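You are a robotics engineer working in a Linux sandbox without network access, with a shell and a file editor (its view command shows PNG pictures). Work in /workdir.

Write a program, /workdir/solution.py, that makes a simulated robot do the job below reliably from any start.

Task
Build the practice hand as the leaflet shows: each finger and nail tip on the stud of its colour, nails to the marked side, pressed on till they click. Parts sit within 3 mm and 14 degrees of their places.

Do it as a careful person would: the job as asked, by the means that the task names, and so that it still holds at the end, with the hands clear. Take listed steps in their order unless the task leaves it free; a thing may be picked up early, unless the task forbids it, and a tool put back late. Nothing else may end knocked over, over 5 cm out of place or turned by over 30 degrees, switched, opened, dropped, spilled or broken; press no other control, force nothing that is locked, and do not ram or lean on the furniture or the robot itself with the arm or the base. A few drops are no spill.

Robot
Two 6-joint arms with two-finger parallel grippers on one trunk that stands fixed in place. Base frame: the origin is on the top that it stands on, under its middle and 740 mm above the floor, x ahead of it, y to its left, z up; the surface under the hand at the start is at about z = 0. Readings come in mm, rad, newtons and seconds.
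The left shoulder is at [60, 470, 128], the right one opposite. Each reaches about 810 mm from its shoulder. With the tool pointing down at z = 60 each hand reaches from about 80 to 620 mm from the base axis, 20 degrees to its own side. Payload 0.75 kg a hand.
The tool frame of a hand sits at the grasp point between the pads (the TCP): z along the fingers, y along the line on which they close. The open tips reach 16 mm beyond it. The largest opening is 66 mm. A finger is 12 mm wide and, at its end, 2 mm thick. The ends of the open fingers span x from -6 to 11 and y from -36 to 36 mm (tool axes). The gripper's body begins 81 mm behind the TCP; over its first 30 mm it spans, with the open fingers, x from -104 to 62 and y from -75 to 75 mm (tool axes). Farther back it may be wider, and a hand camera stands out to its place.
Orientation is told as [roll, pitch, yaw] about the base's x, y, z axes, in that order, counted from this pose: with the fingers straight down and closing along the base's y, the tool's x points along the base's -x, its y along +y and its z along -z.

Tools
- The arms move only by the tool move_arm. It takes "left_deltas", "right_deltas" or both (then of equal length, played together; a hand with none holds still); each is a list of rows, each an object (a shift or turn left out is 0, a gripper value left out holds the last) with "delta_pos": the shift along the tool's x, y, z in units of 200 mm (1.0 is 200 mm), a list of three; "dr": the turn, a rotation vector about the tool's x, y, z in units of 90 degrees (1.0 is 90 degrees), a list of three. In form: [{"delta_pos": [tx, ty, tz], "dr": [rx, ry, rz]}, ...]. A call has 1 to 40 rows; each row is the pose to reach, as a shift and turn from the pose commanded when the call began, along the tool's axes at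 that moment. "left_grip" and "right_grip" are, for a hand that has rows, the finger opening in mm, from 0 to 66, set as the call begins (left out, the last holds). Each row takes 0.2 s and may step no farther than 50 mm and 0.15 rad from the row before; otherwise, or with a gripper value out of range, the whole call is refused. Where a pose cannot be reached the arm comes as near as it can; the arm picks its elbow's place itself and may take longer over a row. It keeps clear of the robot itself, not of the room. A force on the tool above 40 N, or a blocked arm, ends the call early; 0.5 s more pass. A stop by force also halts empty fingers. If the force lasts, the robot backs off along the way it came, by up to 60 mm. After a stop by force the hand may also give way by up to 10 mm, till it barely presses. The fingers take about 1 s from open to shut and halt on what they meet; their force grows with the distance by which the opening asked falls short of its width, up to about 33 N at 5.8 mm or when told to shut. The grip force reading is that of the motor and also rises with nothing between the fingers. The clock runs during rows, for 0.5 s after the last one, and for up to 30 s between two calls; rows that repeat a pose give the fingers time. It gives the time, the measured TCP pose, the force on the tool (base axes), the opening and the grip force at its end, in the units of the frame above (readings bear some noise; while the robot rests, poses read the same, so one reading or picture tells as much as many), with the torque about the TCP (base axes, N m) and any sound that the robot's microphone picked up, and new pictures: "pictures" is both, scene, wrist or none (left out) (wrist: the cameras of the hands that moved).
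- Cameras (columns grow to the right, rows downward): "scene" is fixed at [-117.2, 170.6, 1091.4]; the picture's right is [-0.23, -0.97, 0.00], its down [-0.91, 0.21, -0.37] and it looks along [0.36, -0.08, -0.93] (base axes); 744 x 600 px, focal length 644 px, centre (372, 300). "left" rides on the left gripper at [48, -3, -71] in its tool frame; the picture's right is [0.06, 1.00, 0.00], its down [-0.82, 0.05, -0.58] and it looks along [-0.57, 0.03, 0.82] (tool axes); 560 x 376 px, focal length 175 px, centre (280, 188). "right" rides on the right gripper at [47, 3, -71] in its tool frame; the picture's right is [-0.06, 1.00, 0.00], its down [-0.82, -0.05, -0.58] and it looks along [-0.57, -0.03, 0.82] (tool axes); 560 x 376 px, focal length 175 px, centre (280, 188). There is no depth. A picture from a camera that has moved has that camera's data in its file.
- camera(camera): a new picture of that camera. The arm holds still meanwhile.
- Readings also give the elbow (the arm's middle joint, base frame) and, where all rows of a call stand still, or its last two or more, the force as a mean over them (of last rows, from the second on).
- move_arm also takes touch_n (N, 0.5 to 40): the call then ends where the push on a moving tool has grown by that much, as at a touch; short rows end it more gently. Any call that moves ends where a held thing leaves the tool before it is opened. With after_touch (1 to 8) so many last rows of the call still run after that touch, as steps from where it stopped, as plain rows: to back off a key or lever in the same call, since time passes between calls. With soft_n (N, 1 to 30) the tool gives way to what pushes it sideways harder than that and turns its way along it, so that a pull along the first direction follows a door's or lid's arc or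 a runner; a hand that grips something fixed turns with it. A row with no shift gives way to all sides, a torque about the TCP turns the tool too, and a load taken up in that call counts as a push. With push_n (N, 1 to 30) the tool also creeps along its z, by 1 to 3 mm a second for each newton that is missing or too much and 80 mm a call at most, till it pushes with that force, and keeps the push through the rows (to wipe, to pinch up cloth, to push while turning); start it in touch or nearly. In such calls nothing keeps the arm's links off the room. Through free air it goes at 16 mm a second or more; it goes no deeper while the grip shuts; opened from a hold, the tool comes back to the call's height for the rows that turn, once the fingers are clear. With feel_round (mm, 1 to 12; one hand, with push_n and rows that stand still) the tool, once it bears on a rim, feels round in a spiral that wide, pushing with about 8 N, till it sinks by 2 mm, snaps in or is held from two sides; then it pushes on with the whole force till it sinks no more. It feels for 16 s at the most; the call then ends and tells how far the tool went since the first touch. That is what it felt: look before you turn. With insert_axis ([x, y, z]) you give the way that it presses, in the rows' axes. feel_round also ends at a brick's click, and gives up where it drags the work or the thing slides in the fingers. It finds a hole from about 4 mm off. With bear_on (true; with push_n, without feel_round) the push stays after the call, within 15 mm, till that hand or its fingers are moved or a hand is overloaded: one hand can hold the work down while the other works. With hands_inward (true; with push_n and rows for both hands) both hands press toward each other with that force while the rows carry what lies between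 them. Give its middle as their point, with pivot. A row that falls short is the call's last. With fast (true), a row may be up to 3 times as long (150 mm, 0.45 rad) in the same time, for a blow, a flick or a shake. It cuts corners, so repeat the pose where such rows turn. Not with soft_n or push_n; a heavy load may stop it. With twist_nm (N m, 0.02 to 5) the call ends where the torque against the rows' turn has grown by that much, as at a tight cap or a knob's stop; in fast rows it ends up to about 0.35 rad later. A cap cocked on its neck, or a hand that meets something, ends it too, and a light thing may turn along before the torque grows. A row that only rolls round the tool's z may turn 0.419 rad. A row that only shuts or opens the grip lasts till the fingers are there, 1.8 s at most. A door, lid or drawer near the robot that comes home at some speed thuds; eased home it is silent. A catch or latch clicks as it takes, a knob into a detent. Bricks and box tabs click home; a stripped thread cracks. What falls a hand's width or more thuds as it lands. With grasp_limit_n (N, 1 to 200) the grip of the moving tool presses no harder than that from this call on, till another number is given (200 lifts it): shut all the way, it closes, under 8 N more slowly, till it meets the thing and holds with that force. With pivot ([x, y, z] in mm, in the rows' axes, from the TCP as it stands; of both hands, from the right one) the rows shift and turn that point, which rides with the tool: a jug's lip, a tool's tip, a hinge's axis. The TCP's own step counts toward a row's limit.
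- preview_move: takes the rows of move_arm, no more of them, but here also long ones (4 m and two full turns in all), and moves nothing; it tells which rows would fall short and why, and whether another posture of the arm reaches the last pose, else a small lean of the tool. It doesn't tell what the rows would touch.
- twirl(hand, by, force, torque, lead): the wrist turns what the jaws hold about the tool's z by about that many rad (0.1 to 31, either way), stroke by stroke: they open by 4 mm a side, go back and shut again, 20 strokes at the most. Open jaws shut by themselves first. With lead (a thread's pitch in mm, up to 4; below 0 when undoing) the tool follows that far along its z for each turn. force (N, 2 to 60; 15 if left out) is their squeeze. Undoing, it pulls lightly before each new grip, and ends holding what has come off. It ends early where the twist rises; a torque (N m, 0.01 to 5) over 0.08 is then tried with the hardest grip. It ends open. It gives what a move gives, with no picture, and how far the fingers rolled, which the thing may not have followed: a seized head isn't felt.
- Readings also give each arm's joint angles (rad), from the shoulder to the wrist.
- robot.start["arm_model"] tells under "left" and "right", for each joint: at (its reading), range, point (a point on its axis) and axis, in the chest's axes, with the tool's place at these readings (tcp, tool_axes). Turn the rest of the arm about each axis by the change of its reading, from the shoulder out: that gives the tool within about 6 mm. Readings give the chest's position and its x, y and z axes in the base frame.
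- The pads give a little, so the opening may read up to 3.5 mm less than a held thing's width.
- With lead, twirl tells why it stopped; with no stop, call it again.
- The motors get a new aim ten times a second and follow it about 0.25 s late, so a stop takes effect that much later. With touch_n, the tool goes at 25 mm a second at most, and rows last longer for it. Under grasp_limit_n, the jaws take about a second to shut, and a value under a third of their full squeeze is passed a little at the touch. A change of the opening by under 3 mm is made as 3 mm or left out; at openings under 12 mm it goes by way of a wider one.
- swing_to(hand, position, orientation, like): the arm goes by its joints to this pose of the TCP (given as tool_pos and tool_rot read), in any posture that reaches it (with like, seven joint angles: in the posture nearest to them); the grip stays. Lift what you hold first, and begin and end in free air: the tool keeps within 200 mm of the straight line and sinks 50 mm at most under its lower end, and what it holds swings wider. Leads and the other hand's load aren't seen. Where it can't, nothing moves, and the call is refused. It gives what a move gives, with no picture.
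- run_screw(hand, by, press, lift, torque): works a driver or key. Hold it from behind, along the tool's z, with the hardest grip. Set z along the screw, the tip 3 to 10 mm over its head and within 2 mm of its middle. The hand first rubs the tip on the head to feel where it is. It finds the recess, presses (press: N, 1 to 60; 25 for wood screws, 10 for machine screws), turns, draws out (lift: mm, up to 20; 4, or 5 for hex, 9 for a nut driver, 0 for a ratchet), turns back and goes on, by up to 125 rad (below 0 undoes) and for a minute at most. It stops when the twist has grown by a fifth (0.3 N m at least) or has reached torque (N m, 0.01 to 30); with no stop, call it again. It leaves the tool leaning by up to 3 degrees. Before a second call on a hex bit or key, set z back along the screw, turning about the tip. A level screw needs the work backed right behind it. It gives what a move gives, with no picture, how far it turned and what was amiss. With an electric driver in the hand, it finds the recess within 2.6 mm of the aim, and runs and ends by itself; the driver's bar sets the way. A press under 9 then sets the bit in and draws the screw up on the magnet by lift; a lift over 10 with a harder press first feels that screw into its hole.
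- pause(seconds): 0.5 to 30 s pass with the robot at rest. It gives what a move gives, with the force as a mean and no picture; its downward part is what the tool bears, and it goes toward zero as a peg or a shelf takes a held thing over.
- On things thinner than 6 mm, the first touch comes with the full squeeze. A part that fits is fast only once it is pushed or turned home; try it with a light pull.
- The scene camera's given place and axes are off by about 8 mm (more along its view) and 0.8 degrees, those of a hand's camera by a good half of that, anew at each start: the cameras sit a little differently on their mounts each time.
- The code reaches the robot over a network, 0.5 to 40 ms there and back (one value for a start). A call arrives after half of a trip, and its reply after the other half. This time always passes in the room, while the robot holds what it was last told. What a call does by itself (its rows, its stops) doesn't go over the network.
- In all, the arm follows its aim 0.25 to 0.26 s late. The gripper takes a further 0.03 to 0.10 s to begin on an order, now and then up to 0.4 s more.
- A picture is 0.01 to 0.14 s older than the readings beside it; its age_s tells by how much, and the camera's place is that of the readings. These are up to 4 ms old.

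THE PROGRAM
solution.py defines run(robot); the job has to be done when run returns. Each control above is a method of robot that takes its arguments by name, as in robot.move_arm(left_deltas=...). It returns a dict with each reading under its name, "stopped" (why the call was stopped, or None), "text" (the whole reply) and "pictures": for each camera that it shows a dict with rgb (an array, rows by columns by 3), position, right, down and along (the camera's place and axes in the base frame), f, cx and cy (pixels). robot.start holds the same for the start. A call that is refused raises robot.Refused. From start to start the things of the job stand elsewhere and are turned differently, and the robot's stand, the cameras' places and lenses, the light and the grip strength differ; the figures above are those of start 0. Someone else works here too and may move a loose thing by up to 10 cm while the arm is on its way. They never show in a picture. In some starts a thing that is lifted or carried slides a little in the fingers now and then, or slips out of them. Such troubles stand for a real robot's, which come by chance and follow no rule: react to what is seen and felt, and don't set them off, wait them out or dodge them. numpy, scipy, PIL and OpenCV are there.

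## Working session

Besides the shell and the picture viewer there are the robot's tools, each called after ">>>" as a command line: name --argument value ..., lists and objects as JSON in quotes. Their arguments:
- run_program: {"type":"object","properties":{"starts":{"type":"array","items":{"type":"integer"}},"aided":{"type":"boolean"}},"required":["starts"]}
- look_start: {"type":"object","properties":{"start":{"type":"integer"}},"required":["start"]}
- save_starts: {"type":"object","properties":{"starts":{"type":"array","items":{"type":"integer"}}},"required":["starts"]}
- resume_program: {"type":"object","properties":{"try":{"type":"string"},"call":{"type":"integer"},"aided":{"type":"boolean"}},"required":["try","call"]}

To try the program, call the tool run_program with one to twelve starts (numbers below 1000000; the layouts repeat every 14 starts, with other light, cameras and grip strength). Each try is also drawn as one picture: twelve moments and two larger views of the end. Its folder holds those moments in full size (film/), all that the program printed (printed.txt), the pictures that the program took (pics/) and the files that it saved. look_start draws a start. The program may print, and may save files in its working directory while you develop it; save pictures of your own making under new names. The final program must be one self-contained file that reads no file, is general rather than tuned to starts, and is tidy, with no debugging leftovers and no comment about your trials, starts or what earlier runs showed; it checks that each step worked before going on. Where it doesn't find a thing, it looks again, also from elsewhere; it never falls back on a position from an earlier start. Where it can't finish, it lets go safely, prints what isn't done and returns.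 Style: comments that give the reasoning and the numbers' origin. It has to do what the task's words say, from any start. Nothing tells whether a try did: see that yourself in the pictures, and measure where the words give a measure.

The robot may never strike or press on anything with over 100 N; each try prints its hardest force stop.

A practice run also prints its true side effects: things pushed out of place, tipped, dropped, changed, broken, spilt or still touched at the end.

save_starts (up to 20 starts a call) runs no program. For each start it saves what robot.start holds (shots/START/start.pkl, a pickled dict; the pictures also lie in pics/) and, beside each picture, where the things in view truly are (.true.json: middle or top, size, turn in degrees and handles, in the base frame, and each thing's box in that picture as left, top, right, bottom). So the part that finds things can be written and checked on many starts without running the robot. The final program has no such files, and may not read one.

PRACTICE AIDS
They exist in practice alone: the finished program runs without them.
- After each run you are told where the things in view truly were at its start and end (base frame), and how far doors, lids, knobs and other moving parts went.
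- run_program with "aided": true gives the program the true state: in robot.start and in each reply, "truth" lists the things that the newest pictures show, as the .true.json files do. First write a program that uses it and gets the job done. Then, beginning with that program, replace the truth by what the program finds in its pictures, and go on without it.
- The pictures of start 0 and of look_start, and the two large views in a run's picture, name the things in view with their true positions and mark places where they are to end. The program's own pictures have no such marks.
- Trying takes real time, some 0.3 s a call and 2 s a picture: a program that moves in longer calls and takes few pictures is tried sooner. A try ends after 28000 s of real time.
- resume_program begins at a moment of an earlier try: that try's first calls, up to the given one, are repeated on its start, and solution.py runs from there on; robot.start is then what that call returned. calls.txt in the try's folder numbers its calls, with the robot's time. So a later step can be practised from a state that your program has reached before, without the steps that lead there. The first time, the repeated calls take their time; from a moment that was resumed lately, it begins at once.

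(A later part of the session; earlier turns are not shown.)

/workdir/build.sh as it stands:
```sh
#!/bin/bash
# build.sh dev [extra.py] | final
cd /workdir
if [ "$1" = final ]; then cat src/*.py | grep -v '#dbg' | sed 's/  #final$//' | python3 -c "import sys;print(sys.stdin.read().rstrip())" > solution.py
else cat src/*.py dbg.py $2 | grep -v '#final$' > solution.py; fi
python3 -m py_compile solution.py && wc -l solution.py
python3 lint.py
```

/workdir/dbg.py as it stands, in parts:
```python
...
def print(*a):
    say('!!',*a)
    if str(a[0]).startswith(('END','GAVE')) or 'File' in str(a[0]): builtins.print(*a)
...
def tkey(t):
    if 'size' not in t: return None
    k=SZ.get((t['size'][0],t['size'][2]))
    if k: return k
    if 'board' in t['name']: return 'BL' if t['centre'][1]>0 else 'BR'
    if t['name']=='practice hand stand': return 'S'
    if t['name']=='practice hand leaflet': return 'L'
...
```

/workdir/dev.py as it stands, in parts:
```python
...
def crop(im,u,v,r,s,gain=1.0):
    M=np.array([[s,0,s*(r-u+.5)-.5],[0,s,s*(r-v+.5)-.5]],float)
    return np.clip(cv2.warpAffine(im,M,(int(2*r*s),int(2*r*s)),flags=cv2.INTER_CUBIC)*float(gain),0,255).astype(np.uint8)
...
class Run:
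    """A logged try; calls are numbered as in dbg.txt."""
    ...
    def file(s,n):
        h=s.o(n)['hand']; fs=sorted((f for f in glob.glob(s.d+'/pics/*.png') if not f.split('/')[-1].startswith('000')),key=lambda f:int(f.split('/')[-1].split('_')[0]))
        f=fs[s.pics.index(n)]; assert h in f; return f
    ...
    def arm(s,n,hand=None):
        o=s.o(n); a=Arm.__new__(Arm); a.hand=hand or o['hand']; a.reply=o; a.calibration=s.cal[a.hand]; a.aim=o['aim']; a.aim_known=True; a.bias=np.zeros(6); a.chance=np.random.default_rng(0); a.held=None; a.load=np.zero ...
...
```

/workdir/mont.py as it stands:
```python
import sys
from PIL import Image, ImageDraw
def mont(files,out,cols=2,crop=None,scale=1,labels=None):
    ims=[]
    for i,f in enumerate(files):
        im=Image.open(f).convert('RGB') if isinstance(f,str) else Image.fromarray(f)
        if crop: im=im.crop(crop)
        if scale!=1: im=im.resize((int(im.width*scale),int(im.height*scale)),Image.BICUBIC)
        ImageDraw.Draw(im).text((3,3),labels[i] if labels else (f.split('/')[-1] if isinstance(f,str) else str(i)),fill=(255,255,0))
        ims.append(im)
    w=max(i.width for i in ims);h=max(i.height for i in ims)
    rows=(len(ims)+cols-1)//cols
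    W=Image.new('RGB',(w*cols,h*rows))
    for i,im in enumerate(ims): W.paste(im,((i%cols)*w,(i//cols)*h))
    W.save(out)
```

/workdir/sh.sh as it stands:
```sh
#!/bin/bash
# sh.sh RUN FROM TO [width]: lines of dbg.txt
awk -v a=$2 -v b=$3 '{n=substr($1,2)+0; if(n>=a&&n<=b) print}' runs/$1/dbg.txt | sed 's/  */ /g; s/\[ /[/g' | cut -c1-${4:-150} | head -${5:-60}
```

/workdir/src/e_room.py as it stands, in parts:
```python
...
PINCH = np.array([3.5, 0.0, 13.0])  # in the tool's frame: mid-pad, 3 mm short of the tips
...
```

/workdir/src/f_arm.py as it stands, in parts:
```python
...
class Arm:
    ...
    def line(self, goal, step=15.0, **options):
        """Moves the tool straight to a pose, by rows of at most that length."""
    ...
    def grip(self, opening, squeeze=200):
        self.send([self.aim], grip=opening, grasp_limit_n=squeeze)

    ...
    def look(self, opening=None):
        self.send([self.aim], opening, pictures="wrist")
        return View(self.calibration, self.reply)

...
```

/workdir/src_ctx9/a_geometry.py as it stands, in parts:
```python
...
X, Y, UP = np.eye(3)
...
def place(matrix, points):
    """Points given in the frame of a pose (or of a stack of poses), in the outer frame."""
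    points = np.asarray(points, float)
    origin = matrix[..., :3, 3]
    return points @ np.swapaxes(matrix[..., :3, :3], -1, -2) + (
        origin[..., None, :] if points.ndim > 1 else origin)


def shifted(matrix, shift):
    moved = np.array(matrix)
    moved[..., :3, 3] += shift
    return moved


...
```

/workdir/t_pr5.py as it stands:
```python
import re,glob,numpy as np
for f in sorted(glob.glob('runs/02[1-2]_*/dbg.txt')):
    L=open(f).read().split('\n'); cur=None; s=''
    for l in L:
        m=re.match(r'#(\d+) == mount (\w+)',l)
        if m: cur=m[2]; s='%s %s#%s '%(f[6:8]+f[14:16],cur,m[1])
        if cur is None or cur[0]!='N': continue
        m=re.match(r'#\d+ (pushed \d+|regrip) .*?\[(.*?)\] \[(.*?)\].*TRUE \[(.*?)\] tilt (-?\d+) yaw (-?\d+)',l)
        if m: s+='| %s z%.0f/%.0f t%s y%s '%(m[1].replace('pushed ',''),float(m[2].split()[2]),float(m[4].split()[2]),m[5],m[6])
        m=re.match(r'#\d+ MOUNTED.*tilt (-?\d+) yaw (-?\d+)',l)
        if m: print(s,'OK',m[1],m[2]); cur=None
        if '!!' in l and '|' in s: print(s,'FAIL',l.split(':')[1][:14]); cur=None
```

>>> run_program --starts '[42,43,46,49,51,52]' --aided true

```text
start 42: the program ran to its end; ended at 1137 s after 628 calls; force stops 0; side effects: none; picture: runs/023_start42/film.png
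truly, at the start (base frame, mm): practice hand stand middle [256.0, 11.0, 57.0], turned 96.0 degrees; practice thumb middle [120.0, 213.0, 35.0], turned -90.0 degrees; nail tip middle [332.0, -281.0, 8.0], turned -178.0 degrees; yellow banded finger middle [205.0, 213.0, 42.0], turned -55.0 degrees; nail tip middle [189.0, -315.0, 7.0], turned -89.0 degrees; green banded finger middle [165.0, 293.0, 47.0], turned 127.0 degrees; nail tip middle [169.0, -174.0, 35.0], turned -32.0 degrees; blue banded finger middle [178.0, 348.0, 8.0], turned 95.0 degrees; nail tip middle [0.0, -118.0, 8.0], turned -64.0 degrees; purple banded finger middle [273.0, 136.0, 7.0], turned 68.0 degrees; nail tip middle [32.0, -254.0, 6.0], turned -166.0 degrees; practice hand parts board middle [168.0, -213.0, 10.0], turned -92.0 degrees; practice hand leaflet middle [471.0, -75.0, 133.0], turned -95.0 degrees; practice hand parts board middle [165.0, 253.0, 10.0], turned -90.0 degrees; towel middle [420.0, 779.0, 20.0], its own corners [[343.0, 677.0, 22.0], [397.0, 792.0, 2.0], [340.0, 905.0, 8.0], [535.0, 748.0, 3.0]], 36% lying open; tray middle [170.0, 767.0, 11.0], turned -90.0 degrees
truly, at the end (base frame, mm): practice hand stand middle [256.0, 10.0, 57.0], turned 95.0 degrees; practice thumb middle [261.0, -47.0, 90.0], turned 94.0 degrees; nail tip middle [262.0, -47.0, 121.0], turned 96.0 degrees; yellow banded finger middle [259.0, -17.0, 131.0], turned 93.0 degrees; nail tip middle [259.0, -17.0, 167.0], turned 96.0 degrees; green banded finger middle [257.0, 6.0, 136.0], turned 96.0 degrees; nail tip middle [257.0, 6.0, 177.0], turned 98.0 degrees; blue banded finger middle [255.0, 29.0, 133.0], turned 95.0 degrees; nail tip middle [255.0, 29.0, 171.0], turned 96.0 degrees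; purple banded finger middle [253.0, 52.0, 126.0], turned 94.0 degrees; nail tip middle [253.0, 52.0, 156.0], turned 92.0 degrees; practice hand parts board middle [167.0, 238.0, 10.0], turned -90.0 degrees; practice hand parts board middle [179.0, -207.0, 10.0], turned -91.0 degrees; practice hand leaflet middle [471.0, -75.0, 133.0], turned -95.0 degrees
END calls 628 real 1124 cpu 120 mounted 10 failures 0

start 43: the program ran to its end; ended at 1219 s after 650 calls; force stops 0; side effects: none; picture: runs/023_start43/film.png
truly, at the start (base frame, mm): practice hand stand middle [175.0, 3.0, 57.0], turned 150.0 degrees; practice thumb middle [354.0, 197.0, 10.0], turned 6.0 degrees; nail tip middle [312.0, -266.0, 9.0], turned 166.0 degrees; yellow banded finger middle [209.0, 154.0, 8.0], turned -98.0 degrees; nail tip middle [163.0, -110.0, 9.0], turned -89.0 degrees; green banded finger middle [15.0, 262.0, 9.0], turned 160.0 degrees; nail tip middle [306.0, -315.0, 9.0], turned 32.0 degrees; blue banded finger middle [156.0, 128.0, 8.0], turned 59.0 degrees; nail tip middle [187.0, -218.0, 34.0], turned 52.0 degrees; purple banded finger middle [37.0, 224.0, 8.0], turned 180.0 degrees; nail tip middle [122.0, -285.0, 33.0], turned -84.0 degrees; practice hand parts board middle [176.0, -258.0, 10.0], turned -104.0 degrees; practice hand leaflet middle [456.0, 131.0, 133.0], turned -100.0 degrees; towel middle [420.0, 779.0, 20.0], its own corners [[343.0, 677.0, 22.0], [397.0, 792.0, 2.0], [340.0, 905.0, 8.0], [535.0, 748.0, 3.0]], 36% lying open; practice hand parts board middle [165.0, 253.0, 10.0], turned -90.0 degrees
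truly, at the end (base frame, mm): practice hand stand middle [175.0, 3.0, 57.0], turned 150.0 degrees; practice thumb middle [225.0, -26.0, 90.0], turned 146.0 degrees; nail tip middle [225.0, -25.0, 121.0], turned 151.0 degrees; yellow banded finger middle [198.0, -11.0, 131.0], turned 150.0 degrees; nail tip middle [199.0, -10.0, 167.0], turned 155.0 degrees; green banded finger middle [178.0, 1.0, 136.0], turned 147.0 degrees; nail tip middle [179.0, 1.0, 177.0], turned 145.0 degrees; blue banded finger middle [159.0, 12.0, 133.0], turned 150.0 degrees; nail tip middle [159.0, 13.0, 171.0], turned 143.0 degrees; purple banded finger middle [139.0, 24.0, 126.0], turned 147.0 degrees; nail tip middle [139.0, 24.0, 156.0], turned 151.0 degrees; practice hand parts board middle [182.0, 245.0, 10.0], turned -90.0 degrees; practice hand parts board middle [157.0, -261.0, 10.0], turned -104.0 degrees; practice hand leaflet middle [456.0, 131.0, 133.0], turned -100.0 degrees
END calls 650 real 1169 cpu 130 mounted 10 failures 0

start 46: the program ran to its end; ended at 1493 s after 872 calls; force stops 0; side effects: none; picture: runs/023_start46/film.png
truly, at the start (base frame, mm): practice hand stand middle [167.0, 33.0, 57.0], turned -71.0 degrees; practice thumb middle [79.0, 137.0, 10.0], turned -123.0 degrees; nail tip middle [205.0, -257.0, 36.0], turned -120.0 degrees; yellow banded finger middle [136.0, 351.0, 8.0], turned 84.0 degrees; nail tip middle [132.0, -96.0, 7.0], turned -62.0 degrees; green banded finger middle [248.0, 274.0, 47.0], turned -119.0 degrees; nail tip middle [220.0, -122.0, 7.0], turned 121.0 degrees; blue banded finger middle [25.0, 288.0, 16.0], turned 99.0 degrees; nail tip middle [198.0, -319.0, 7.0], turned -51.0 degrees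; purple banded finger middle [114.0, 214.0, 37.0], turned -54.0 degrees; nail tip middle [122.0, -320.0, 6.0], turned -99.0 degrees; practice hand parts board middle [162.0, 247.0, 10.0], turned -99.0 degrees; practice hand parts board middle [165.0, -217.0, 10.0], turned -90.0 degrees; towel middle [420.0, 779.0, 20.0], its own corners [[342.0, 677.0, 22.0], [396.0, 792.0, 2.0], [340.0, 905.0, 8.0], [535.0, 748.0, 3.0]], 36% lying open; tray middle [170.0, 767.0, 11.0], turned -90.0 degrees
truly, at the end (base frame, mm): practice hand stand middle [167.0, 33.0, 57.0], turned -71.0 degrees; practice thumb middle [148.0, 87.0, 90.0], turned -73.0 degrees; nail tip middle [148.0, 87.0, 121.0], turned -68.0 degrees; yellow banded finger middle [158.0, 58.0, 131.0], turned -72.0 degrees; nail tip middle [158.0, 58.0, 167.0], turned -71.0 degrees; green banded finger middle [165.0, 37.0, 136.0], turned -72.0 degrees; nail tip middle [165.0, 37.0, 177.0], turned -71.0 degrees; blue banded finger middle [173.0, 15.0, 133.0], turned -72.0 degrees; nail tip middle [172.0, 15.0, 171.0], turned -65.0 degrees; purple banded finger middle [180.0, -7.0, 126.0], turned -72.0 degrees; nail tip middle [180.0, -7.0, 156.0], turned -68.0 degrees; practice hand parts board middle [162.0, 231.0, 10.0], turned -99.0 degrees; practice hand parts board middle [167.0, -190.0, 10.0], turned -91.0 degrees; practice hand leaflet middle [489.0, -89.0, 133.0], turned -106.0 degrees
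END calls 872 real 1521 cpu 156 mounted 10 failures 2

start 49: the program ran to its end; ended at 1328 s after 783 calls; force stops 0; side effects: none; picture: runs/023_start49/film.png
truly, at the start (base frame, mm): practice hand stand middle [199.0, 26.0, 57.0], turned -103.0 degrees; practice thumb middle [112.0, 202.0, 35.0], turned -94.0 degrees; nail tip middle [303.0, -284.0, 8.0], turned -5.0 degrees; yellow banded finger middle [264.0, 325.0, 8.0], turned 89.0 degrees; nail tip middle [268.0, -112.0, 7.0], turned 79.0 degrees; green banded finger middle [242.0, 273.0, 47.0], turned -114.0 degrees; nail tip middle [27.0, -211.0, 8.0], turned 158.0 degrees; blue banded finger middle [24.0, 196.0, 8.0], turned -19.0 degrees; nail tip middle [181.0, -340.0, 8.0], turned -81.0 degrees; purple banded finger middle [128.0, 336.0, 7.0], turned 95.0 degrees; nail tip middle [162.0, -177.0, 33.0], turned -65.0 degrees; towel middle [420.0, 779.0, 20.0], its own corners [[342.0, 677.0, 22.0], [396.0, 792.0, 2.0], [340.0, 905.0, 8.0], [535.0, 748.0, 3.0]], 36% lying open; practice hand parts board middle [159.0, 238.0, 10.0], turned -94.0 degrees; practice hand parts board middle [165.0, -217.0, 10.0], turned -90.0 degrees; tray middle [170.0, 767.0, 11.0], turned -90.0 degrees
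truly, at the end (base frame, mm): practice hand stand middle [197.0, 24.0, 57.0], turned -105.0 degrees; practice thumb middle [212.0, 80.0, 90.0], turned -108.0 degrees; nail tip middle [211.0, 80.0, 121.0], turned -104.0 degrees; yellow banded finger middle [204.0, 50.0, 131.0], turned -105.0 degrees; nail tip middle [203.0, 50.0, 167.0], turned -105.0 degrees; green banded finger middle [198.0, 28.0, 136.0], turned -107.0 degrees; nail tip middle [197.0, 28.0, 177.0], turned -102.0 degrees; blue banded finger middle [192.0, 6.0, 133.0], turned -107.0 degrees; nail tip middle [191.0, 6.0, 171.0], turned -104.0 degrees; purple banded finger middle [185.0, -16.0, 126.0], turned -107.0 degrees; nail tip middle [186.0, -16.0, 158.0], turned -103.0 degrees; practice hand parts board middle [175.0, 213.0, 10.0], turned -95.0 degrees; practice hand parts board middle [157.0, -224.0, 10.0], turned -95.0 degrees
END calls 783 real 1273 cpu 136 mounted 10 failures 1

start 51: the program ran to its end; ended at 1599 s after 855 calls; force stops 0; side effects: none; picture: runs/023_start51/film.png
truly, at the start (base frame, mm): practice hand stand middle [141.0, 28.0, 57.0], turned -7.0 degrees; practice thumb middle [94.0, 205.0, 35.0], turned -80.0 degrees; nail tip middle [64.0, -118.0, 8.0], turned -116.0 degrees; yellow banded finger middle [178.0, 219.0, 42.0], turned -45.0 degrees; nail tip middle [172.0, -311.0, 7.0], turned 78.0 degrees; green banded finger middle [204.0, 305.0, 47.0], turned -100.0 degrees; nail tip middle [243.0, -112.0, 9.0], turned 72.0 degrees; blue banded finger middle [46.0, 278.0, 44.0], turned -10.0 degrees; nail tip middle [246.0, -200.0, 7.0], turned 23.0 degrees; purple banded finger middle [108.0, 342.0, 8.0], turned -82.0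 degrees; nail tip middle [72.0, -330.0, 7.0], turned 57.0 degrees; practice hand parts board middle [115.0, -217.0, 10.0], turned -90.0 degrees; towel middle [370.0, 779.0, 20.0], its own corners [[292.0, 677.0, 22.0], [346.0, 792.0, 2.0], [290.0, 905.0, 8.0], [485.0, 748.0, 3.0]], 36% lying open; practice hand leaflet middle [419.0, 19.0, 133.0], turned -86.0 degrees; practice hand parts board middle [132.0, 252.0, 10.0], turned -80.0 degrees
truly, at the end (base frame, mm): practice hand stand middle [142.0, 27.0, 57.0], turned -9.0 degrees; practice thumb middle [85.0, 36.0, 90.0], turned -10.0 degrees; nail tip middle [85.0, 35.0, 121.0], turned -8.0 degrees; yellow banded finger middle [115.0, 31.0, 131.0], turned -11.0 degrees; nail tip middle [115.0, 31.0, 167.0], turned -12.0 degrees; green banded finger middle [138.0, 27.0, 136.0], turned -12.0 degrees; nail tip middle [138.0, 27.0, 177.0], turned -12.0 degrees; blue banded finger middle [161.0, 24.0, 133.0], turned -6.0 degrees; nail tip middle [160.0, 24.0, 171.0], turned -12.0 degrees; purple banded finger middle [183.0, 20.0, 126.0], turned -12.0 degrees; nail tip middle [182.0, 20.0, 156.0], turned -12.0 degrees; practice hand parts board middle [136.0, 235.0, 10.0], turned -81.0 degrees; practice hand parts board middle [102.0, -210.0, 10.0], turned -92.0 degrees; practice hand leaflet middle [419.0, 19.0, 133.0], turned -86.0 degrees
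END calls 855 real 1517 cpu 181 mounted 10 failures 2

start 52: the program ran to its end; ended at 1619 s after 916 calls; force stops 0; side effects: none; picture: runs/023_start52/film.png
truly, at the start (base frame, mm): practice hand stand middle [174.0, 16.0, 57.0], turned 139.0 degrees; practice thumb middle [235.0, 157.0, 10.0], turned -145.0 degrees; nail tip middle [226.0, -260.0, 36.0], turned -124.0 degrees; yellow banded finger middle [203.0, 328.0, 28.0], turned 45.0 degrees; nail tip middle [114.0, -113.0, 8.0], turned -75.0 degrees; green banded finger middle [311.0, 300.0, 9.0], turned -1.0 degrees; nail tip middle [125.0, -326.0, 9.0], turned -101.0 degrees; blue banded finger middle [33.0, 151.0, 8.0], turned -135.0 degrees; nail tip middle [63.0, -157.0, 7.0], turned 15.0 degrees; purple banded finger middle [68.0, 341.0, 7.0], turned -28.0 degrees; nail tip middle [142.0, -255.0, 33.0], turned -74.0 degrees; practice hand parts board middle [189.0, -218.0, 10.0], turned -94.0 degrees; towel middle [420.0, 779.0, 20.0], its own corners [[342.0, 677.0, 22.0], [396.0, 792.0, 2.0], [340.0, 905.0, 8.0], [535.0, 748.0, 3.0]], 36% lying open; practice hand parts board middle [165.0, 253.0, 10.0], turned -78.0 degrees
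truly, at the end (base frame, mm): practice hand stand middle [173.0, 16.0, 57.0], turned 139.0 degrees; practice thumb middle [217.0, -22.0, 90.0], turned 139.0 degrees; nail tip middle [217.0, -22.0, 121.0], turned 137.0 degrees; yellow banded finger middle [194.0, -2.0, 131.0], turned 128.0 degrees; nail tip middle [194.0, -2.0, 167.0], turned 137.0 degrees; green banded finger middle [177.0, 13.0, 136.0], turned 138.0 degrees; nail tip middle [177.0, 13.0, 177.0], turned 137.0 degrees; blue banded finger middle [159.0, 28.0, 133.0], turned 139.0 degrees; nail tip middle [160.0, 29.0, 171.0], turned 140.0 degrees; purple banded finger middle [142.0, 44.0, 126.0], turned 138.0 degrees; nail tip middle [142.0, 43.0, 156.0], turned 136.0 degrees; practice hand parts board middle [207.0, -226.0, 10.0], turned -96.0 degrees; practice hand parts board middle [168.0, 233.0, 10.0], turned -77.0 degrees; practice hand leaflet middle [448.0, 31.0, 133.0], turned -88.0 degrees
END calls 916 real 1607 cpu 180 mounted 10 failures 1
```

```bash
cd /workdir && for r in 42 43 46 49 51 52; do echo "== $r $(grep HIGH runs/023_start$r/dbg.txt)"; grep '!!' runs/023_start$r/dbg.txt | cut -c1-130 | head -8; grep MOUNTED runs/023_start$r/dbg.txt | awk '{printf "%s %s ", $1,$3; for(i=1;i<=NF;i++) if($i=="yaw") printf "y%s; ", $(i+1)}'; echo; done; n=$(grep '== mount Np' runs/023_start49/dbg.txt | tail -1 | awk '{print substr($1,2)}'); ./sh.sh 023_start49 $n 800 150 40
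```

```text
== 42 #0 HIGH False
#628 !! All ten parts have clicked home.
#628 !! END calls 628 real 1124 cpu 120 mounted 10 failures 0
#84 Fr y0; #121 Fy y-2; #153 Fg y0; #233 Fb y0; #305 Fp y0; #357 Nr y0; #431 Ny y0; #467 Ng y2; #524 Nb y0; #625 Np y-2; 
== 43 #0 HIGH False
#650 !! All ten parts have clicked home.
#650 !! END calls 650 real 1169 cpu 130 mounted 10 failures 0
#105 Fr y-4; #181 Fy y0; #229 Fg y-2; #294 Fb y0; #398 Fp y-4; #470 Nr y0; #523 Ny y4; #583 Ng y-4; #613 Nb y-6; #647 Np y0; 
== 46 #0 HIGH True
#421 !! The red nail tip: the hand has no room at its stud.
#656 !! The blue nail tip: the right arm stopped in row 1 (right hand): the held thing left the tool; the commanded pose is now th
#872 !! All ten parts have clicked home.
#872 !! END calls 872 real 1521 cpu 156 mounted 10 failures 2
#118 Fr y-2; #241 Fy y0; #278 Fg y0; #349 Fb y0; #392 Fp y0; #472 Nr y2; #553 Ny y0; #633 Ng y0; #761 Nb y6; #869 Np y2; 
== 49 #0 HIGH False
#665 !! The blue nail tip: the right arm stopped in row 1 (right hand): the held thing left the tool; the commanded pose is now th
#783 !! All ten parts have clicked home.
#783 !! END calls 783 real 1273 cpu 136 mounted 10 failures 1
#91 Fr y-2; #164 Fy y0; #200 Fg y0; #303 Fb y-2; #405 Fp y0; #491 Nr y2; #555 Ny y0; #644 Ng y2; #746 Nb y0; #779 Np y2; 
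== 51 #0 HIGH False
#230 !! The purple finger: it is not where it was.
#237 !! The purple finger: it is not where it was.
#855 !! All ten parts have clicked home.
#855 !! END calls 855 real 1517 cpu 181 mounted 10 failures 2
#79 Fr y0; #110 Fy y-2; #140 Fg y-4; #176 Fb y2; #372 Fp y-2; #498 Nr y0; #608 Ny y-2; #684 Ng y-2; #761 Nb y-2; #852 Np y-2; 
== 52 #0 HIGH True
#630 !! The green nail tip: the right arm stopped in row 14 (right hand): the held thing left the tool; the commanded pose is now 
#632 !! While setting the green nail tip down: there is no place to set it down.
#916 !! All ten parts have clicked home.
#916 !! END calls 916 real 1607 cpu 180 mounted 10 failures 1
#115 Fr y0; #203 Fy y-11; #287 Fg y0; #366 Fb y0; #460 Fp y0; #491 Nr y-2; #593 Ny y-2; #765 Ng y-2; #883 Nb y0; #913 Np y-2; 
#764 == mount Np
#766 held 0.52 w 13.2 foot [0.1 -0.3 1.2] turn [-0. 0.2 -0. ] [0.6 -1.2 -1.2] tilt -5 yaw 1
#768 held 0.39 w 13.2 foot [-0.8 -0.2 1. ] turn [0. -1.5 0. ] [0.6 -1.5 -1.3] tilt -5 yaw 1
#768 stand 0.59 moved [-1.8 1.3 0. ] -0.1 [201.9 17.1 0. ] -103.4 ERR [0.8 0.9 0. ] 0.3
#768 seat [-0.1 -0.3 0. ]
#768 aim [0.4 0. 0. ]
#773 above [0. 0.3 12.4] [0.1 0.1 0. ] F [1.3 4.2 1.6] t=1309 TRUE [-0.7 1.2 12.5] tilt 6 yaw 0
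#774 touch [0.6 0.7 6. ] [0.1 -0.1 0. ] F [0.4 3.3 6.6] t=1310 TRUE [0.2 1.4 6.5] tilt 6 yaw 0
#774 wiggle 0
#775 step [0.6 0.6 5.1] [0.1 -0.1 0. ] F [-0.2 -1.5 6.5] t=1311 TRUE [0.2 1.4 5.5] tilt 6 yaw 0
#776 >> right heard: snap
#776 pushed 16 [0.5 -0.8 -0.4] [0. -0.5 0.1] F [0.9 2.1 14. ] t=1313 TRUE [0.5 0.5 0.5] tilt 4 yaw 0
#779 MOUNTED Np TRUE [-0. -0.3 2.5] tilt 2 yaw 2 real t=1265
#782 overview 0.95 moved [4.5 -3.1 0. ] -2.4 [197.8 13.4 0. ] -105.8 ERR [2.9 -0.3 0. ] -0.1
#783 !! All ten parts have clicked home.
#783 !! END calls 783 real 1273 cpu 136 mounted 10 failures 1
```

```bash
cd /workdir && n=$(grep '== mount Fy' runs/023_start52/dbg.txt | tail -1 | awk '{print substr($1,2)}'); ./sh.sh 023_start52 $((n-14)) $((n+36)) 150 46
```

```text
#160 == inspect Fy
#164 inspect Fy 0.88 [269. 214. 47.] tilt 0 ERR [0.9 -0.3 -0.1] tilt 0 yaw 46
#164 creases 124 0.28 64
#167 creases 120 0.92 5
#167 creased Fy 0.88 [269. 214. 47.] tilt 0 ERR [0.9 -0.3 -0.1] tilt 0 yaw 1
#167 plan left lean 6 pinch [0. 0. 13.] open+14 roll 0
#170 hover 0.79 [-0.8 1.3 0. ]
#170 hover Fy 0.88 [269. 215. 47.] tilt 0 ERR [0.1 1. -0.1] tilt 0 yaw 1
#172 down [0. -0.1 0.7] [0.8, 1.2, 1.2]
#172 at grasp [0. -0.1 0.7] [0.8, 1.2, 1.2]
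#173 width 15.5 11.5 18.0
#174 == mount Fy
#176 held 0.74 w 15.5 foot [-1.3 0.1 1.1] turn [-0. -0.9 -0. ] [0.2 1.9 -0.7] tilt -0 yaw 1
#178 held 0.70 w 15.5 foot [-1.6 0.1 1.5] turn [-0. -1.1 -0. ] [0.9 2.3 -0.5] tilt 1 yaw 1
#178 stand 0.94 moved [0.5 -1.2 0. ] 0.0 [164.4 23.2 0. ] 138.9 ERR [1.2 -1.4 0. ] -0.7
#178 seat [-0.3 -0.1 0. ]
#178 aim [0. 0.8 0. ]
#185 above [-0.7 0.7 14.6] [0.4 0.1 0.1] F [2.1 -4.2 1.5] t=329 TRUE [-0.8 0.6 14. ] tilt 1 yaw 0
#186 touch [-0.4 0.4 9.3] [0.3 0.1 0.5] F [1.3 -1. 10.3] t=330 TRUE [-0.8 0.6 9. ] tilt 1 yaw 0
#186 wiggle 0
#187 step [1.3 0.1 4.8] [0. -0.3 0.5] F [1.2 -1.6 2.3] t=331 TRUE [0.6 0.5 4. ] tilt 1 yaw 0
#187 wiggle 0
#188 step [1.2 0. 2. ] [0. -0.4 0.4] F [0.7 -0.8 4.4] t=333 TRUE [0.6 0.5 1. ] tilt 1 yaw 0
#190 held 0.76 w 15.5 foot [-1.3 0.1 2.6] turn [0.1 0.9 0.5] [1.6 1.7 -1.3] tilt 0 yaw 0
#196 regrip w=14.5 [0. 0.3 -2.1] [-0. 0. -0.] F [0.7 -4.4 2.7] t=341 TRUE [0.6 0.5 2. ] tilt 1 yaw -13
#197 pushed 16 [2.4 0.2 -3.5] [-0.2 -0.5 -0.1] F [-0.2 0.3 16. ] t=342 TRUE [2. 0.4 1. ] tilt 3 yaw -15
#198 pushed 22 [3. 0.2 -3.8] [-0.3 -0.6 -0.2] F [0.4 -3.8 23.5] t=344 TRUE [2. 0.4 1. ] tilt 4 yaw -15
#199 >> left heard: snap
#199 turned [2.3 0.2 -4.8] [0.1 -0.3 6.1] F [0.3 -3.1 7.2] t=345 TRUE [2. 0.4 0. ] tilt 2 yaw -11
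#200 pushed 22 [2.5 0.4 -5. ] [0. -0.3 6. ] F [2.2 -7.5 25.4] t=347 TRUE [2. 0.4 0. ] tilt 2 yaw -11
#203 MOUNTED Fy TRUE [0.6 0.5 0. ] tilt 0 yaw -11 real t=425
#205 overview 0.84 moved [0. 1. 0.] 0.1 [163.7 22.4 0. ] 139.0 ERR [1.2 -0.5 0. ] -0.6
#205 == inspect Fg
#209 inspect Fg 0.67 [305. 302. 9.] tilt 90 ERR [1.2 -0.5 -0.3] tilt 0
#209 move Fg 4.0 False
#209 plan left lean 105 pinch [1.1 -0. 29.2] open+14 roll -0
```

```bash
cd /workdir && export OMP_NUM_THREADS=1 OPENBLAS_NUM_THREADS=1 && cat > t_n49.py <<'E'
from dev import *
R=Run('023_start49')
for n in range(773,784):
    o=R.o(n); T={tkey(t):t for t in o.get('truth') or []}; a=R.arm(n)
    print(n,o['tag'],o['rows'],o['options'],place(a.tool,PINCH),np.array(o[o['hand']+'_force']),'w',a.opening,[(k,T[k]['centre'],T[k].get('yaw'),T[k].get('tilt')) for k in ('Np','Fp','S') if k in T],o.get('heard'))
print(T.get('Np'))
E
python3 t_n49.py | cut -c1-260; ls runs/023_start49 runs/023_start49/film | head -40
```

```text
773 mount Np 1 {} [194.45 -16.   162.16] [1.3 4.2 1.6] w 13.2 [('Np', [191.0, -14.0, 168.0], -104.0, 6), ('Fp', [189.0, -15.0, 126.0], -104.0, 0), ('S', [199.0, 26.0, 57.0], -103.0, 0)] None
774 mount Np 1 {} [194.64 -16.6  155.67] [0.4 3.3 6.6] w 13.2 [('Np', [191.0, -15.0, 162.0], -104.0, 6), ('Fp', [189.0, -15.0, 126.0], -104.0, 0), ('S', [199.0, 26.0, 57.0], -103.0, 0)] None
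775 mount Np 5 {} [194.54 -16.61 154.78] [-0.2 -1.5  6.5] w 13.2 [('Np', [191.0, -15.0, 161.0], -104.0, 6), ('Fp', [189.0, -15.0, 126.0], -104.0, 0), ('S', [199.0, 26.0, 57.0], -103.0, 0)] None
776 mount Np 5 {} [193.71 -16.87 149.32] [ 0.9  2.1 14. ] w 13.4 [('Np', [190.0, -15.0, 156.0], -103.0, 4), ('Fp', [189.0, -15.0, 126.0], -104.0, 0), ('S', [199.0, 26.0, 57.0], -103.0, 0)] snap
777 mount Np 5 {} [193.6  -16.89 149.23] [ 0.7  1.8 -0.9] w 13.2 [('Np', [190.0, -15.0, 156.0], -103.0, 3), ('Fp', [189.0, -15.0, 126.0], -104.0, 0), ('S', [199.0, 26.0, 57.0], -103.0, 0)] None
778 mount Np 1 {'grasp_limit_n': 200, 'right_grip': 21.0} [194.05 -17.72 149.35] [ 0.3  0.1 -1.4] w 21.3 [('Np', [187.0, -15.0, 156.0], -105.0, 3), ('Fp', [186.0, -15.0, 126.0], -106.0, 0), ('S', [197.0, 25.0, 57.0], -105.0, 0)] None
779 mount Np 4 {} [193.8  -17.77 194.06] [-2.6 -7.9 -3.2] w 21.3 [('Np', [186.0, -16.0, 158.0], -103.0, 2), ('Fp', [185.0, -16.0, 126.0], -107.0, 0), ('S', [197.0, 24.0, 57.0], -105.0, 0)] None
780 mount Np 20 {'right_grip': 66.0} [247.86 -47.25 226.68] [-2.9 -6.2 -2.1] w 66.1 [('Np', [186.0, -16.0, 158.0], -103.0, 2), ('Fp', [185.0, -16.0, 126.0], -107.0, 0), ('S', [197.0, 24.0, 57.0], -105.0, 0)] None
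781 mount Np 6 {'right_grip': 66.0} [282.7    7.74 183.44] [-3.6 -6.3 -1.8] w 66.1 [('Np', [186.0, -16.0, 158.0], -103.0, 2), ('Fp', [185.0, -16.0, 126.0], -107.0, 0), ('S', [197.0, 24.0, 57.0], -105.0, 0)] None
782 mount Np 1 {'pictures': 'wrist', 'right_grip': 66.0} [282.8    7.84 183.54] [-3.9 -7.  -1.3] w 66.1 [('Np', [186.0, -16.0, 158.0], -103.0, 2), ('Fp', [185.0, -16.0, 126.0], -107.0, 0), ('S', [197.0, 24.0, 57.0], -105.0, 0)] None
783 mount Np 15 {'right_grip': 66.0} [ 299.51 -360.47  305.07] [4.6 1.4 3.9] w 66.1 [('Np', [186.0, -16.0, 158.0], -103.0, 2), ('Fp', [185.0, -16.0, 126.0], -107.0, 0), ('S', [197.0, 24.0, 57.0], -105.0, 0)] None
{'name': 'nail tip', 'centre': [186.0, -16.0, 158.0], 'size': [14.0, 15.0, 35.0], 'yaw': -103.0, 'tilt': 2, 'foot_top_z': [140.0, 175.0]}
runs/023_start49:
calls.txt
dbg.txt
film
film.png
pics
printed.txt
slim.pkl
snap.pkl
solution.py

runs/023_start49/film:
00_0s.png
01_35s.png
02_74s.png
03_162s.png
04_231s.png
05_320s.png
06_440s.png
07_609s.png
08_795s.png
09_980s.png
10_1150s.png
11_1328s.png
```

```bash
cd /workdir && export OMP_NUM_THREADS=1 OPENBLAS_NUM_THREADS=1 && cat > t_rel.py <<'E'
from dev import *
import sys
for d in sorted(glob.glob('runs/02[0-9]_*')):
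    try: R=Run(d[5:])
    except Exception as e: continue
    for i,o in enumerate(R.L[:-3]):
        if not o['tag'].startswith('mount') or o['held'] is not None or R.L[i-1]['held'] is None or not o.get('truth'): continue
        k=o['tag'].split()[1]; A,B,C=[{tkey(t):t for t in x.get('truth') or []} for x in (R.L[i-1],o,R.L[i+1])]
        if not all(k in x and 'S' in x for x in (A,B,C)): continue
        mv=np.array(C[k]['centre'])-A[k]['centre']
        if np.linalg.norm(mv)>2.1 or abs(C['S']['yaw']-A['S']['yaw'])>1:
            print(d[5:],i+1,k,'w',R.L[i-1][o['hand']+'_grip_width'],np.array(B[k]['centre'])-A[k]['centre'],np.array(C[k]['centre'])-B[k]['centre'],'tilt',A[k]['tilt'],B[k]['tilt'],C[k]['tilt'],'S',np.array(C['S']['centre'])-A['S']['centre'],C['S']['yaw']-A['S']['yaw'],A[k].get('foot_top_z'),C[k].get('foot_top_z'))
E
python3 t_rel.py | cut -c1-200 | head -40; grep -h MOUNTED runs/02[0-3]*/dbg.txt | wc -l; sed -n '/^def nail_shape/,/^def stand_shape/p' src/c_shapes.py; grep -n '^NAILS' -A3 src/c_shapes.py; grep -n '^JAW' -B3 -A6 src/b_view.py
```

```text
021_start31 148 Fy w 15.3 [-2.  2.  0.] [0. 0. 0.] tilt 0 0 0 S [-1.  1.  0.] 1.0 [104.0, 158.0] [104.0, 158.0]
022_start16 759 Np w 13.1 [-2. -2.  0.] [0. 0. 0.] tilt 4 2 2 S [-1. -1.  0.] -1.0 [138.0, 174.0] [138.0, 174.0]
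022_start31 121 Fr w 18.3 [ 0. -1. -3.] [0. 0. 0.] tilt 3 0 0 S [0. 0. 0.] 0.0 [74.0, 115.0] [71.0, 111.0]
022_start31 698 Ny w 14.7 [-1.  4.  1.] [0. 0. 0.] tilt 15 3 3 S [0. 0. 0.] 0.0 [150.0, 193.0] [153.0, 192.0]
022_start31 1104 Nr w 15.3 [-2.  1.  0.] [0. 0. 0.] tilt 8 2 2 S [0. 0. 0.] 0.0 [100.0, 144.0] [101.0, 144.0]
022_start34 111 Fr w 18.0 [ 0.  1. -2.] [0. 0. 0.] tilt 1 0 0 S [0. 0. 0.] 0.0 [73.0, 114.0] [71.0, 111.0]
023_start46 235 Fy w 15.5 [-1.  1. -2.] [0. 0. 0.] tilt 2 0 0 S [0. 0. 0.] 0.0 [106.0, 161.0] [105.0, 159.0]
023_start49 778 Np w 13.2 [-3.  0.  0.] [-1. -1.  2.] tilt 3 3 2 S [-2. -2.  0.] -2.0 [138.0, 174.0] [140.0, 175.0]
023_start51 851 Np w 13.2 [ 0. -4.  0.] [0. 0. 0.] tilt 5 4 3 S [ 1. -1.  0.] -2.0 [137.0, 174.0] [138.0, 174.0]
145
def nail_shape(colour):
    """A domed tip, and a pointed shell on its nail side, drawn as four strips."""
    radius, length = NAILS[colour]
    rise = 1.1 * radius
    dome = [((radius - 1) * np.cos(a), length - 12.5 - rise + rise * np.sin(a)) for a in (0, 0.5, 0.9, 1.3)]
    pieces = [turned([(radius - 1, 0)] + dome, SKIN)]
    heights = np.r_[5.4, 11.4 + (length - 11.4) * np.array([0, 0.45, 0.78, 1])]
    widths, flare = np.array([31, 51, 49, 37, 5]) * DEG, 0.67 * (heights / length) ** 2
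    for low in (-1, -0.5, 0, 0.5):
        corners = np.concatenate([
            np.c_[out * np.sin(share * widths), -out * np.cos(share * widths) - flare, heights]
            for share in (low, low + 0.5) for out in (radius - 0.45, radius + 0.25)])
        pieces.append((corners, PAINT, corners.mean(0) * [1, 1, 0] + pieces[0][2]))
    return Shape(pieces, [colour])


def stand_shape():
86:NAILS = {"red": (9, 42), "yellow": (8, 38), "green": (8.5, 40), "blue": (8, 37), "purple": (7, 35)}
87-COLLARS = {"red": (-64.9, 0, 70), "yellow": (-34.5, 0, 104), "green": (-11.5, 0, 104),
88-           "blue": (11.5, 0, 104), "purple": (34.5, 0, 104)}
89-STUD_HEIGHT, BAND_HEIGHT, KNUCKLE = 10.0, 11.0, 0.565  # the knuckle as a share of the body
```

```bash
cd /workdir && export OMP_NUM_THREADS=1 OPENBLAS_NUM_THREADS=1 && ./sh.sh 023_start49 750 764 150 20 && cat > t_v49.py <<'E'
from dev import *
R=Run('023_start49'); out=[]
for n in (766,768):
    im=cv2.imread(R.file(n)); out.append(crop(im,290,215,50,5,1.3))
im=cv2.imread(R.file(782)); out.append(crop(im,280,130,62.5,4,1.2))
cv2.imwrite('v/a.png',np.hstack(out))
E
python3 t_v49.py
```

```text
#753 inspect Np 0.92 [160. -186. 33.] tilt 0 ERR [0.3 -1.5 -0.3] tilt 0 yaw 1
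#753 plan right lean -0 pinch [0. 0. 11.] open+14 roll 0
#756 hover 0.46 [1.1 0.8 0. ]
#756 hover Np 0.92 [161. -185. 33.] tilt 0 ERR [1.5 -0.7 -0.3] tilt 0 yaw 1
#759 down [0.1 1. 0.3] [0.6, 0.9, 2.7]
#762 at grasp [0.1 0.7 0.1] [0.7, 3.6, -1.5]
#763 width 13.2 8.5 15
#764 == mount Np
```

View /workdir/v/a.png

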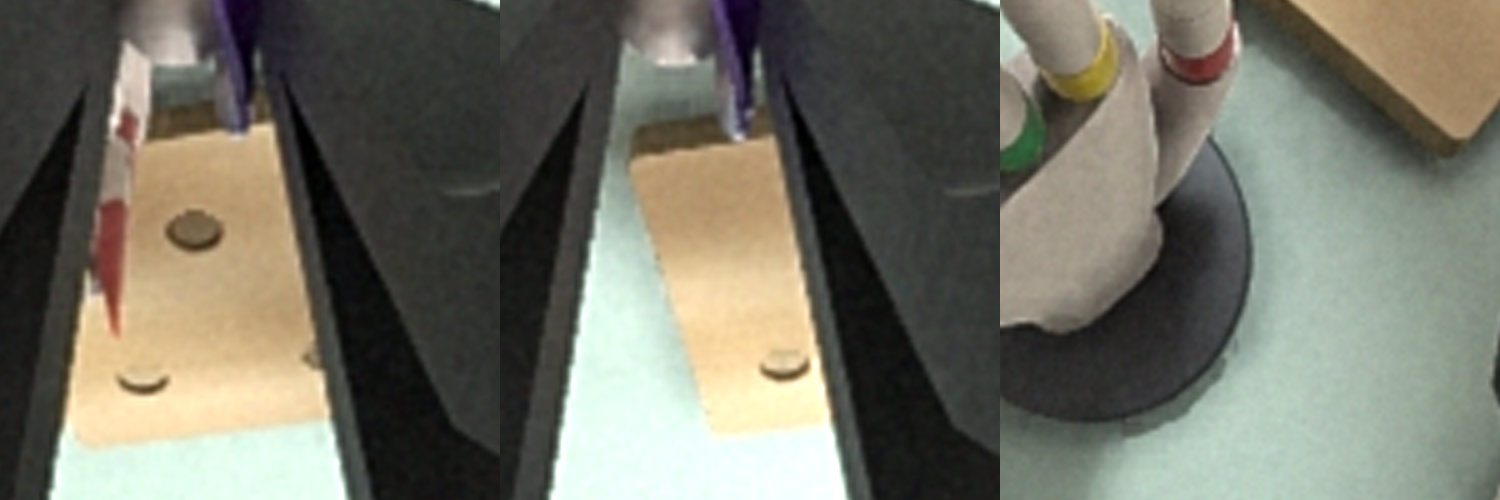

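```bash
cd /workdir && cat mkres.py; sed -n '775,780p' runs/023_start49/calls.txt | cut -c1-120; cat x_peck.py | head -30; python3 t_pr5.py >/dev/null; for f in runs/02[1-3]*/dbg.txt; do grep -B12 '== mount Np' $f | grep -E 'plan|width' | tail -2 | awk -v f=${f:5:11} '{printf "%s ", $0} END{if(NR) print f}' | sed 's/  */ /g' ; done | cut -c1-150
```

```text
# mkres.py RUN CALL [only keys] [extra.py] : dev build that resumes from the snapshot at that call
import sys,pickle,base64,os
run,n=sys.argv[1],int(sys.argv[2]); S,_=pickle.load(open(f'runs/{run}/snap.pkl','rb'))
only=sys.argv[3] if len(sys.argv)>3 and sys.argv[3]!='-' else None; extra=open(sys.argv[4]).read() if len(sys.argv)>4 else 'first=None\n'
open('/tmp/res.py','w').write(extra+'def run(robot): dev_run(robot,%r,%d,%r,first)\n'%(base64.b64encode(pickle.dumps(S[n])),n,only))
os.system('./build.sh dev /tmp/res.py')
775 1311.1 s move_arm
776 1312.7 s move_arm
777 1314.2 s move_arm
778 1315.1 s move_arm
779 1316.5 s move_arm
780 1321.2 s move_arm
def mount(self,arm,part):
    snapshot(self,'mount',part); arm.clicked=False; rng=np.random.default_rng(len(LOG)); seat=self.sight_seat(arm,part); keep=arm.misaim
    self.feel_for_stud(arm,part,seat); keep=arm.misaim; at=shifted(seat,(arm.tool@arm.held-seat)[:3,3]*[1,1,0]); say('FOUND')
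    for r,yaw in ((1,0),(1.5,0),(2,0),(0,12*rng.choice([-1,1])),(1.5,0),(2.5,0),(1,7*rng.choice([-1,1]))):
        if arm.clicked: break
        d=r*heading(rng.uniform(0,7)); say('SPOIL',d[:2],yaw)
        say('RESULT',self.slip_on(arm,part,at@flat_pose(d[0],d[1],yaw*DEG)))
    if not arm.clicked:
        say('REAL'); arm.misaim=0*keep; self.feel_for_stud(arm,part,at); arm.misaim=keep; self.press(arm,part,at)
    part.mounted=True; arm.release(2*part.radius+RELEASE_GAP); arm.line(withdrawn(arm.tool,part.length+10)); tell_mounted(self,arm,part); self.view_stand(arm)
Builder.mount=mount
G['maxtime']=1800; G['maxfail']=4
_build=Builder.build
def build(self):
    self.survey(); G['only']=[pkey(p) for p in self.scene.loose() if p.upright()]; say('ONLY',G['only']); _build(self)
Builder.build=build
#734 plan right lean 6 pinch [ 0. 0. 11.] open+14 roll 0 #743 width 13.8 8.5 15 022_start16
#1065 plan right lean 12 pinch [ 0. 0. 11.] open+14 roll 0 #1073 width 13.8 8.5 15 022_start19
#889 plan right lean 12 pinch [ 0. 0. 11.] open+14 roll 0 #895 width 13.3 8.5 15 022_start22
#910 plan right lean 6 pinch [ 0. 0. 11.] open+14 roll 0 #920 width 13.8 8.5 15 022_start31
#828 plan right lean 6 pinch [ 0. 0. 12.5] open+14 roll 0 #839 width 13.2 8.5 15 022_start34
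#595 plan right lean 12 pinch [ 0. 0. 11.] open+14 roll 0 #605 width 13.3 8.5 15 023_start42
#621 plan right lean 12 pinch [ 0. 0. 12.5] open+14 roll 0 #629 width 13.9 8.5 15 023_start43
#838 plan right lean 6 pinch [ 0. 0. 11.] open+14 roll 0 #847 width 13.2 8.5 15 023_start46
#753 plan right lean -0 pinch [ 0. 0. 11.] open+14 roll 0 #763 width 13.2 8.5 15 023_start49
#825 plan right lean 6 pinch [ 0. 0. 11.] open+14 roll 0 #835 width 13.5 8.5 15 023_start51
#889 plan right lean 6 pinch [ 0. 0. 12.5] open+14 roll 0 #897 width 13.5 8.5 15 023_start52
```

```bash
cd /workdir && cat > x_rel.py <<'E'
import pickle as _p
def tr(arm,w):
    T=G['truth']; print('END',w,'w %.1f'%arm.opening,place(arm.tool,PINCH),np.array(arm.reply[arm.hand+'_force']),[(k,T[k]['centre'],T[k].get('yaw'),T[k].get('tilt'),T[k].get('foot_top_z')) for k in ('Np','Nb','S') if k in T],arm.reply.get('heard'))
def first(job,part):
    arm=job.arms['right']; arm.aim=np.array(AIM); arm.held=None; arm.load=arm.load[:0]
    arm.look(); tr(arm,'held')
    for op in (16.5,21,25):
        arm.grip(op); arm.look(); tr(arm,'open')
    for i in range(4):
        arm.line(shifted(arm.tool,4*UP)); arm.look(); tr(arm,'up')
    return True
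E
python3 - <<'E'
from dev import *
R=Run('023_start49'); open('x_rel.py','a').write('AIM=%r\n'%R.o(777)['aim'].tolist())
E
python3 mkres.py 023_start49 764 - x_rel.py
```

```text
2342 solution.py
```

>>> resume_program --try "023_start49" --call 777 --aided true

```text
start 49: the program ran to its end; ended at 1326 s after 15 calls; force stops 0; side effects: none; picture: runs/024_start49/film.png
truly, at the start (base frame, mm): practice hand stand middle [199.0, 26.0, 57.0], turned -103.0 degrees; practice thumb middle [112.0, 202.0, 35.0], turned -94.0 degrees; nail tip middle [303.0, -284.0, 8.0], turned -5.0 degrees; yellow banded finger middle [264.0, 325.0, 8.0], turned 89.0 degrees; nail tip middle [268.0, -112.0, 7.0], turned 79.0 degrees; green banded finger middle [242.0, 273.0, 47.0], turned -114.0 degrees; nail tip middle [27.0, -211.0, 8.0], turned 158.0 degrees; blue banded finger middle [24.0, 196.0, 8.0], turned -19.0 degrees; nail tip middle [181.0, -340.0, 8.0], turned -81.0 degrees; purple banded finger middle [128.0, 336.0, 7.0], turned 95.0 degrees; nail tip middle [162.0, -177.0, 33.0], turned -65.0 degrees; towel middle [420.0, 779.0, 20.0], its own corners [[342.0, 677.0, 22.0], [396.0, 792.0, 2.0], [340.0, 905.0, 8.0], [535.0, 748.0, 3.0]], 36% lying open; practice hand parts board middle [159.0, 238.0, 10.0], turned -94.0 degrees; practice hand parts board middle [165.0, -217.0, 10.0], turned -90.0 degrees; tray middle [170.0, 767.0, 11.0], turned -90.0 degrees
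truly, at the end (base frame, mm): practice hand stand middle [197.0, 25.0, 57.0], turned -105.0 degrees; practice thumb middle [212.0, 81.0, 90.0], turned -108.0 degrees; nail tip middle [212.0, 81.0, 121.0], turned -104.0 degrees; yellow banded finger middle [204.0, 51.0, 131.0], turned -105.0 degrees; nail tip middle [204.0, 51.0, 167.0], turned -105.0 degrees; nail tip middle [198.0, 29.0, 177.0], turned -102.0 degrees; blue banded finger middle [192.0, 7.0, 133.0], turned -107.0 degrees; nail tip middle [191.0, 7.0, 171.0], turned -104.0 degrees; purple banded finger middle [186.0, -15.0, 126.0], turned -107.0 degrees; nail tip middle [186.0, -15.0, 156.0], turned -105.0 degrees; practice hand parts board middle [157.0, -224.0, 10.0], turned -95.0 degrees; practice hand parts board middle [175.0, 213.0, 10.0], turned -95.0 degrees; practice hand leaflet middle [482.0, -5.0, 133.0], turned -74.0 degrees
END held w 13.2 [193.9 -16.7 149.1] [ 0.6  0.6 -1.7] [('Np', [190.0, -15.0, 156.0], -103.0, 3, [138.0, 174.0]), ('Nb', [194.0, 8.0, 171.0], -102.0, 1, [152.0, 189.0]), ('S', [199.0, 26.0, 57.0], -103.0, 0, [0.0, 114.0])] None
END open w 16.2 [192.2 -16.2 149.2] [ 1.2  3.7 -0.1] [('Np', [187.0, -15.0, 156.0], -105.0, 3, [138.0, 174.0]), ('Nb', [192.0, 7.0, 171.0], -104.0, 1, [152.0, 189.0]), ('S', [197.0, 25.0, 57.0], -105.0, 0, [0.0, 114.0])] None
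END open w 21.3 [193.4 -17.1 149.1] [ 0.5  0.5 -1.7] [('Np', [186.0, -15.0, 156.0], -105.0, 2, [138.0, 174.0]), ('Nb', [192.0, 7.0, 171.0], -104.0, 1, [152.0, 189.0]), ('S', [197.0, 25.0, 57.0], -105.0, 0, [0.0, 114.0])] None
END open w 25.2 [193.4 -15.8 148.9] [1.  6.1 1.2] [('Np', [186.0, -15.0, 156.0], -105.0, 2, [138.0, 174.0]), ('Nb', [191.0, 7.0, 171.0], -104.0, 1, [152.0, 189.0]), ('S', [197.0, 25.0, 57.0], -105.0, 0, [0.0, 114.0])] None
END up w 25.2 [192.9 -16.9 153. ] [-0.5 -3.4 -2.1] [('Np', [186.0, -15.0, 156.0], -105.0, 2, [138.0, 174.0]), ('Nb', [191.0, 7.0, 171.0], -104.0, 1, [152.0, 189.0]), ('S', [197.0, 25.0, 57.0], -105.0, 0, [0.0, 114.0])] None
END up w 25.2 [192.7 -17.7 154.3] [-0.6 -1.2 -2.6] [('Np', [186.0, -15.0, 156.0], -105.0, 2, [138.0, 174.0]), ('Nb', [191.0, 7.0, 171.0], -104.0, 1, [152.0, 189.0]), ('S', [197.0, 25.0, 57.0], -105.0, 0, [0.0, 114.0])] None
END up w 25.2 [192.9 -18.6 157. ] [-0.2 -3.5 -2. ] [('Np', [186.0, -15.0, 156.0], -105.0, 2, [138.0, 174.0]), ('Nb', [191.0, 7.0, 171.0], -104.0, 1, [152.0, 189.0]), ('S', [197.0, 25.0, 57.0], -105.0, 0, [0.0, 114.0])] None
END up w 25.2 [192.8 -19.  158. ] [-1.2 -2.6 -3.7] [('Np', [186.0, -15.0, 156.0], -105.0, 2, [138.0, 174.0]), ('Nb', [191.0, 7.0, 171.0], -104.0, 1, [152.0, 189.0]), ('S', [197.0, 25.0, 57.0], -105.0, 0, [0.0, 114.0])] None
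END calls 15 real 997 cpu 1 mounted 9 failures 0
```

```bash
cd /workdir && python3 - <<'E'
from dev import *
fs=sorted(glob.glob('runs/024_start49/pics/*right.png'))[-8:]; print(fs[0],len(fs))
ims=[crop(cv2.imread(f),283,160,42,5,1.6) for f in fs]
cv2.imwrite('v/a.png',np.vstack([np.hstack(ims[:4]),np.hstack(ims[4:])]))
E
```

```text
runs/024_start49/pics/837_right.png 8
```

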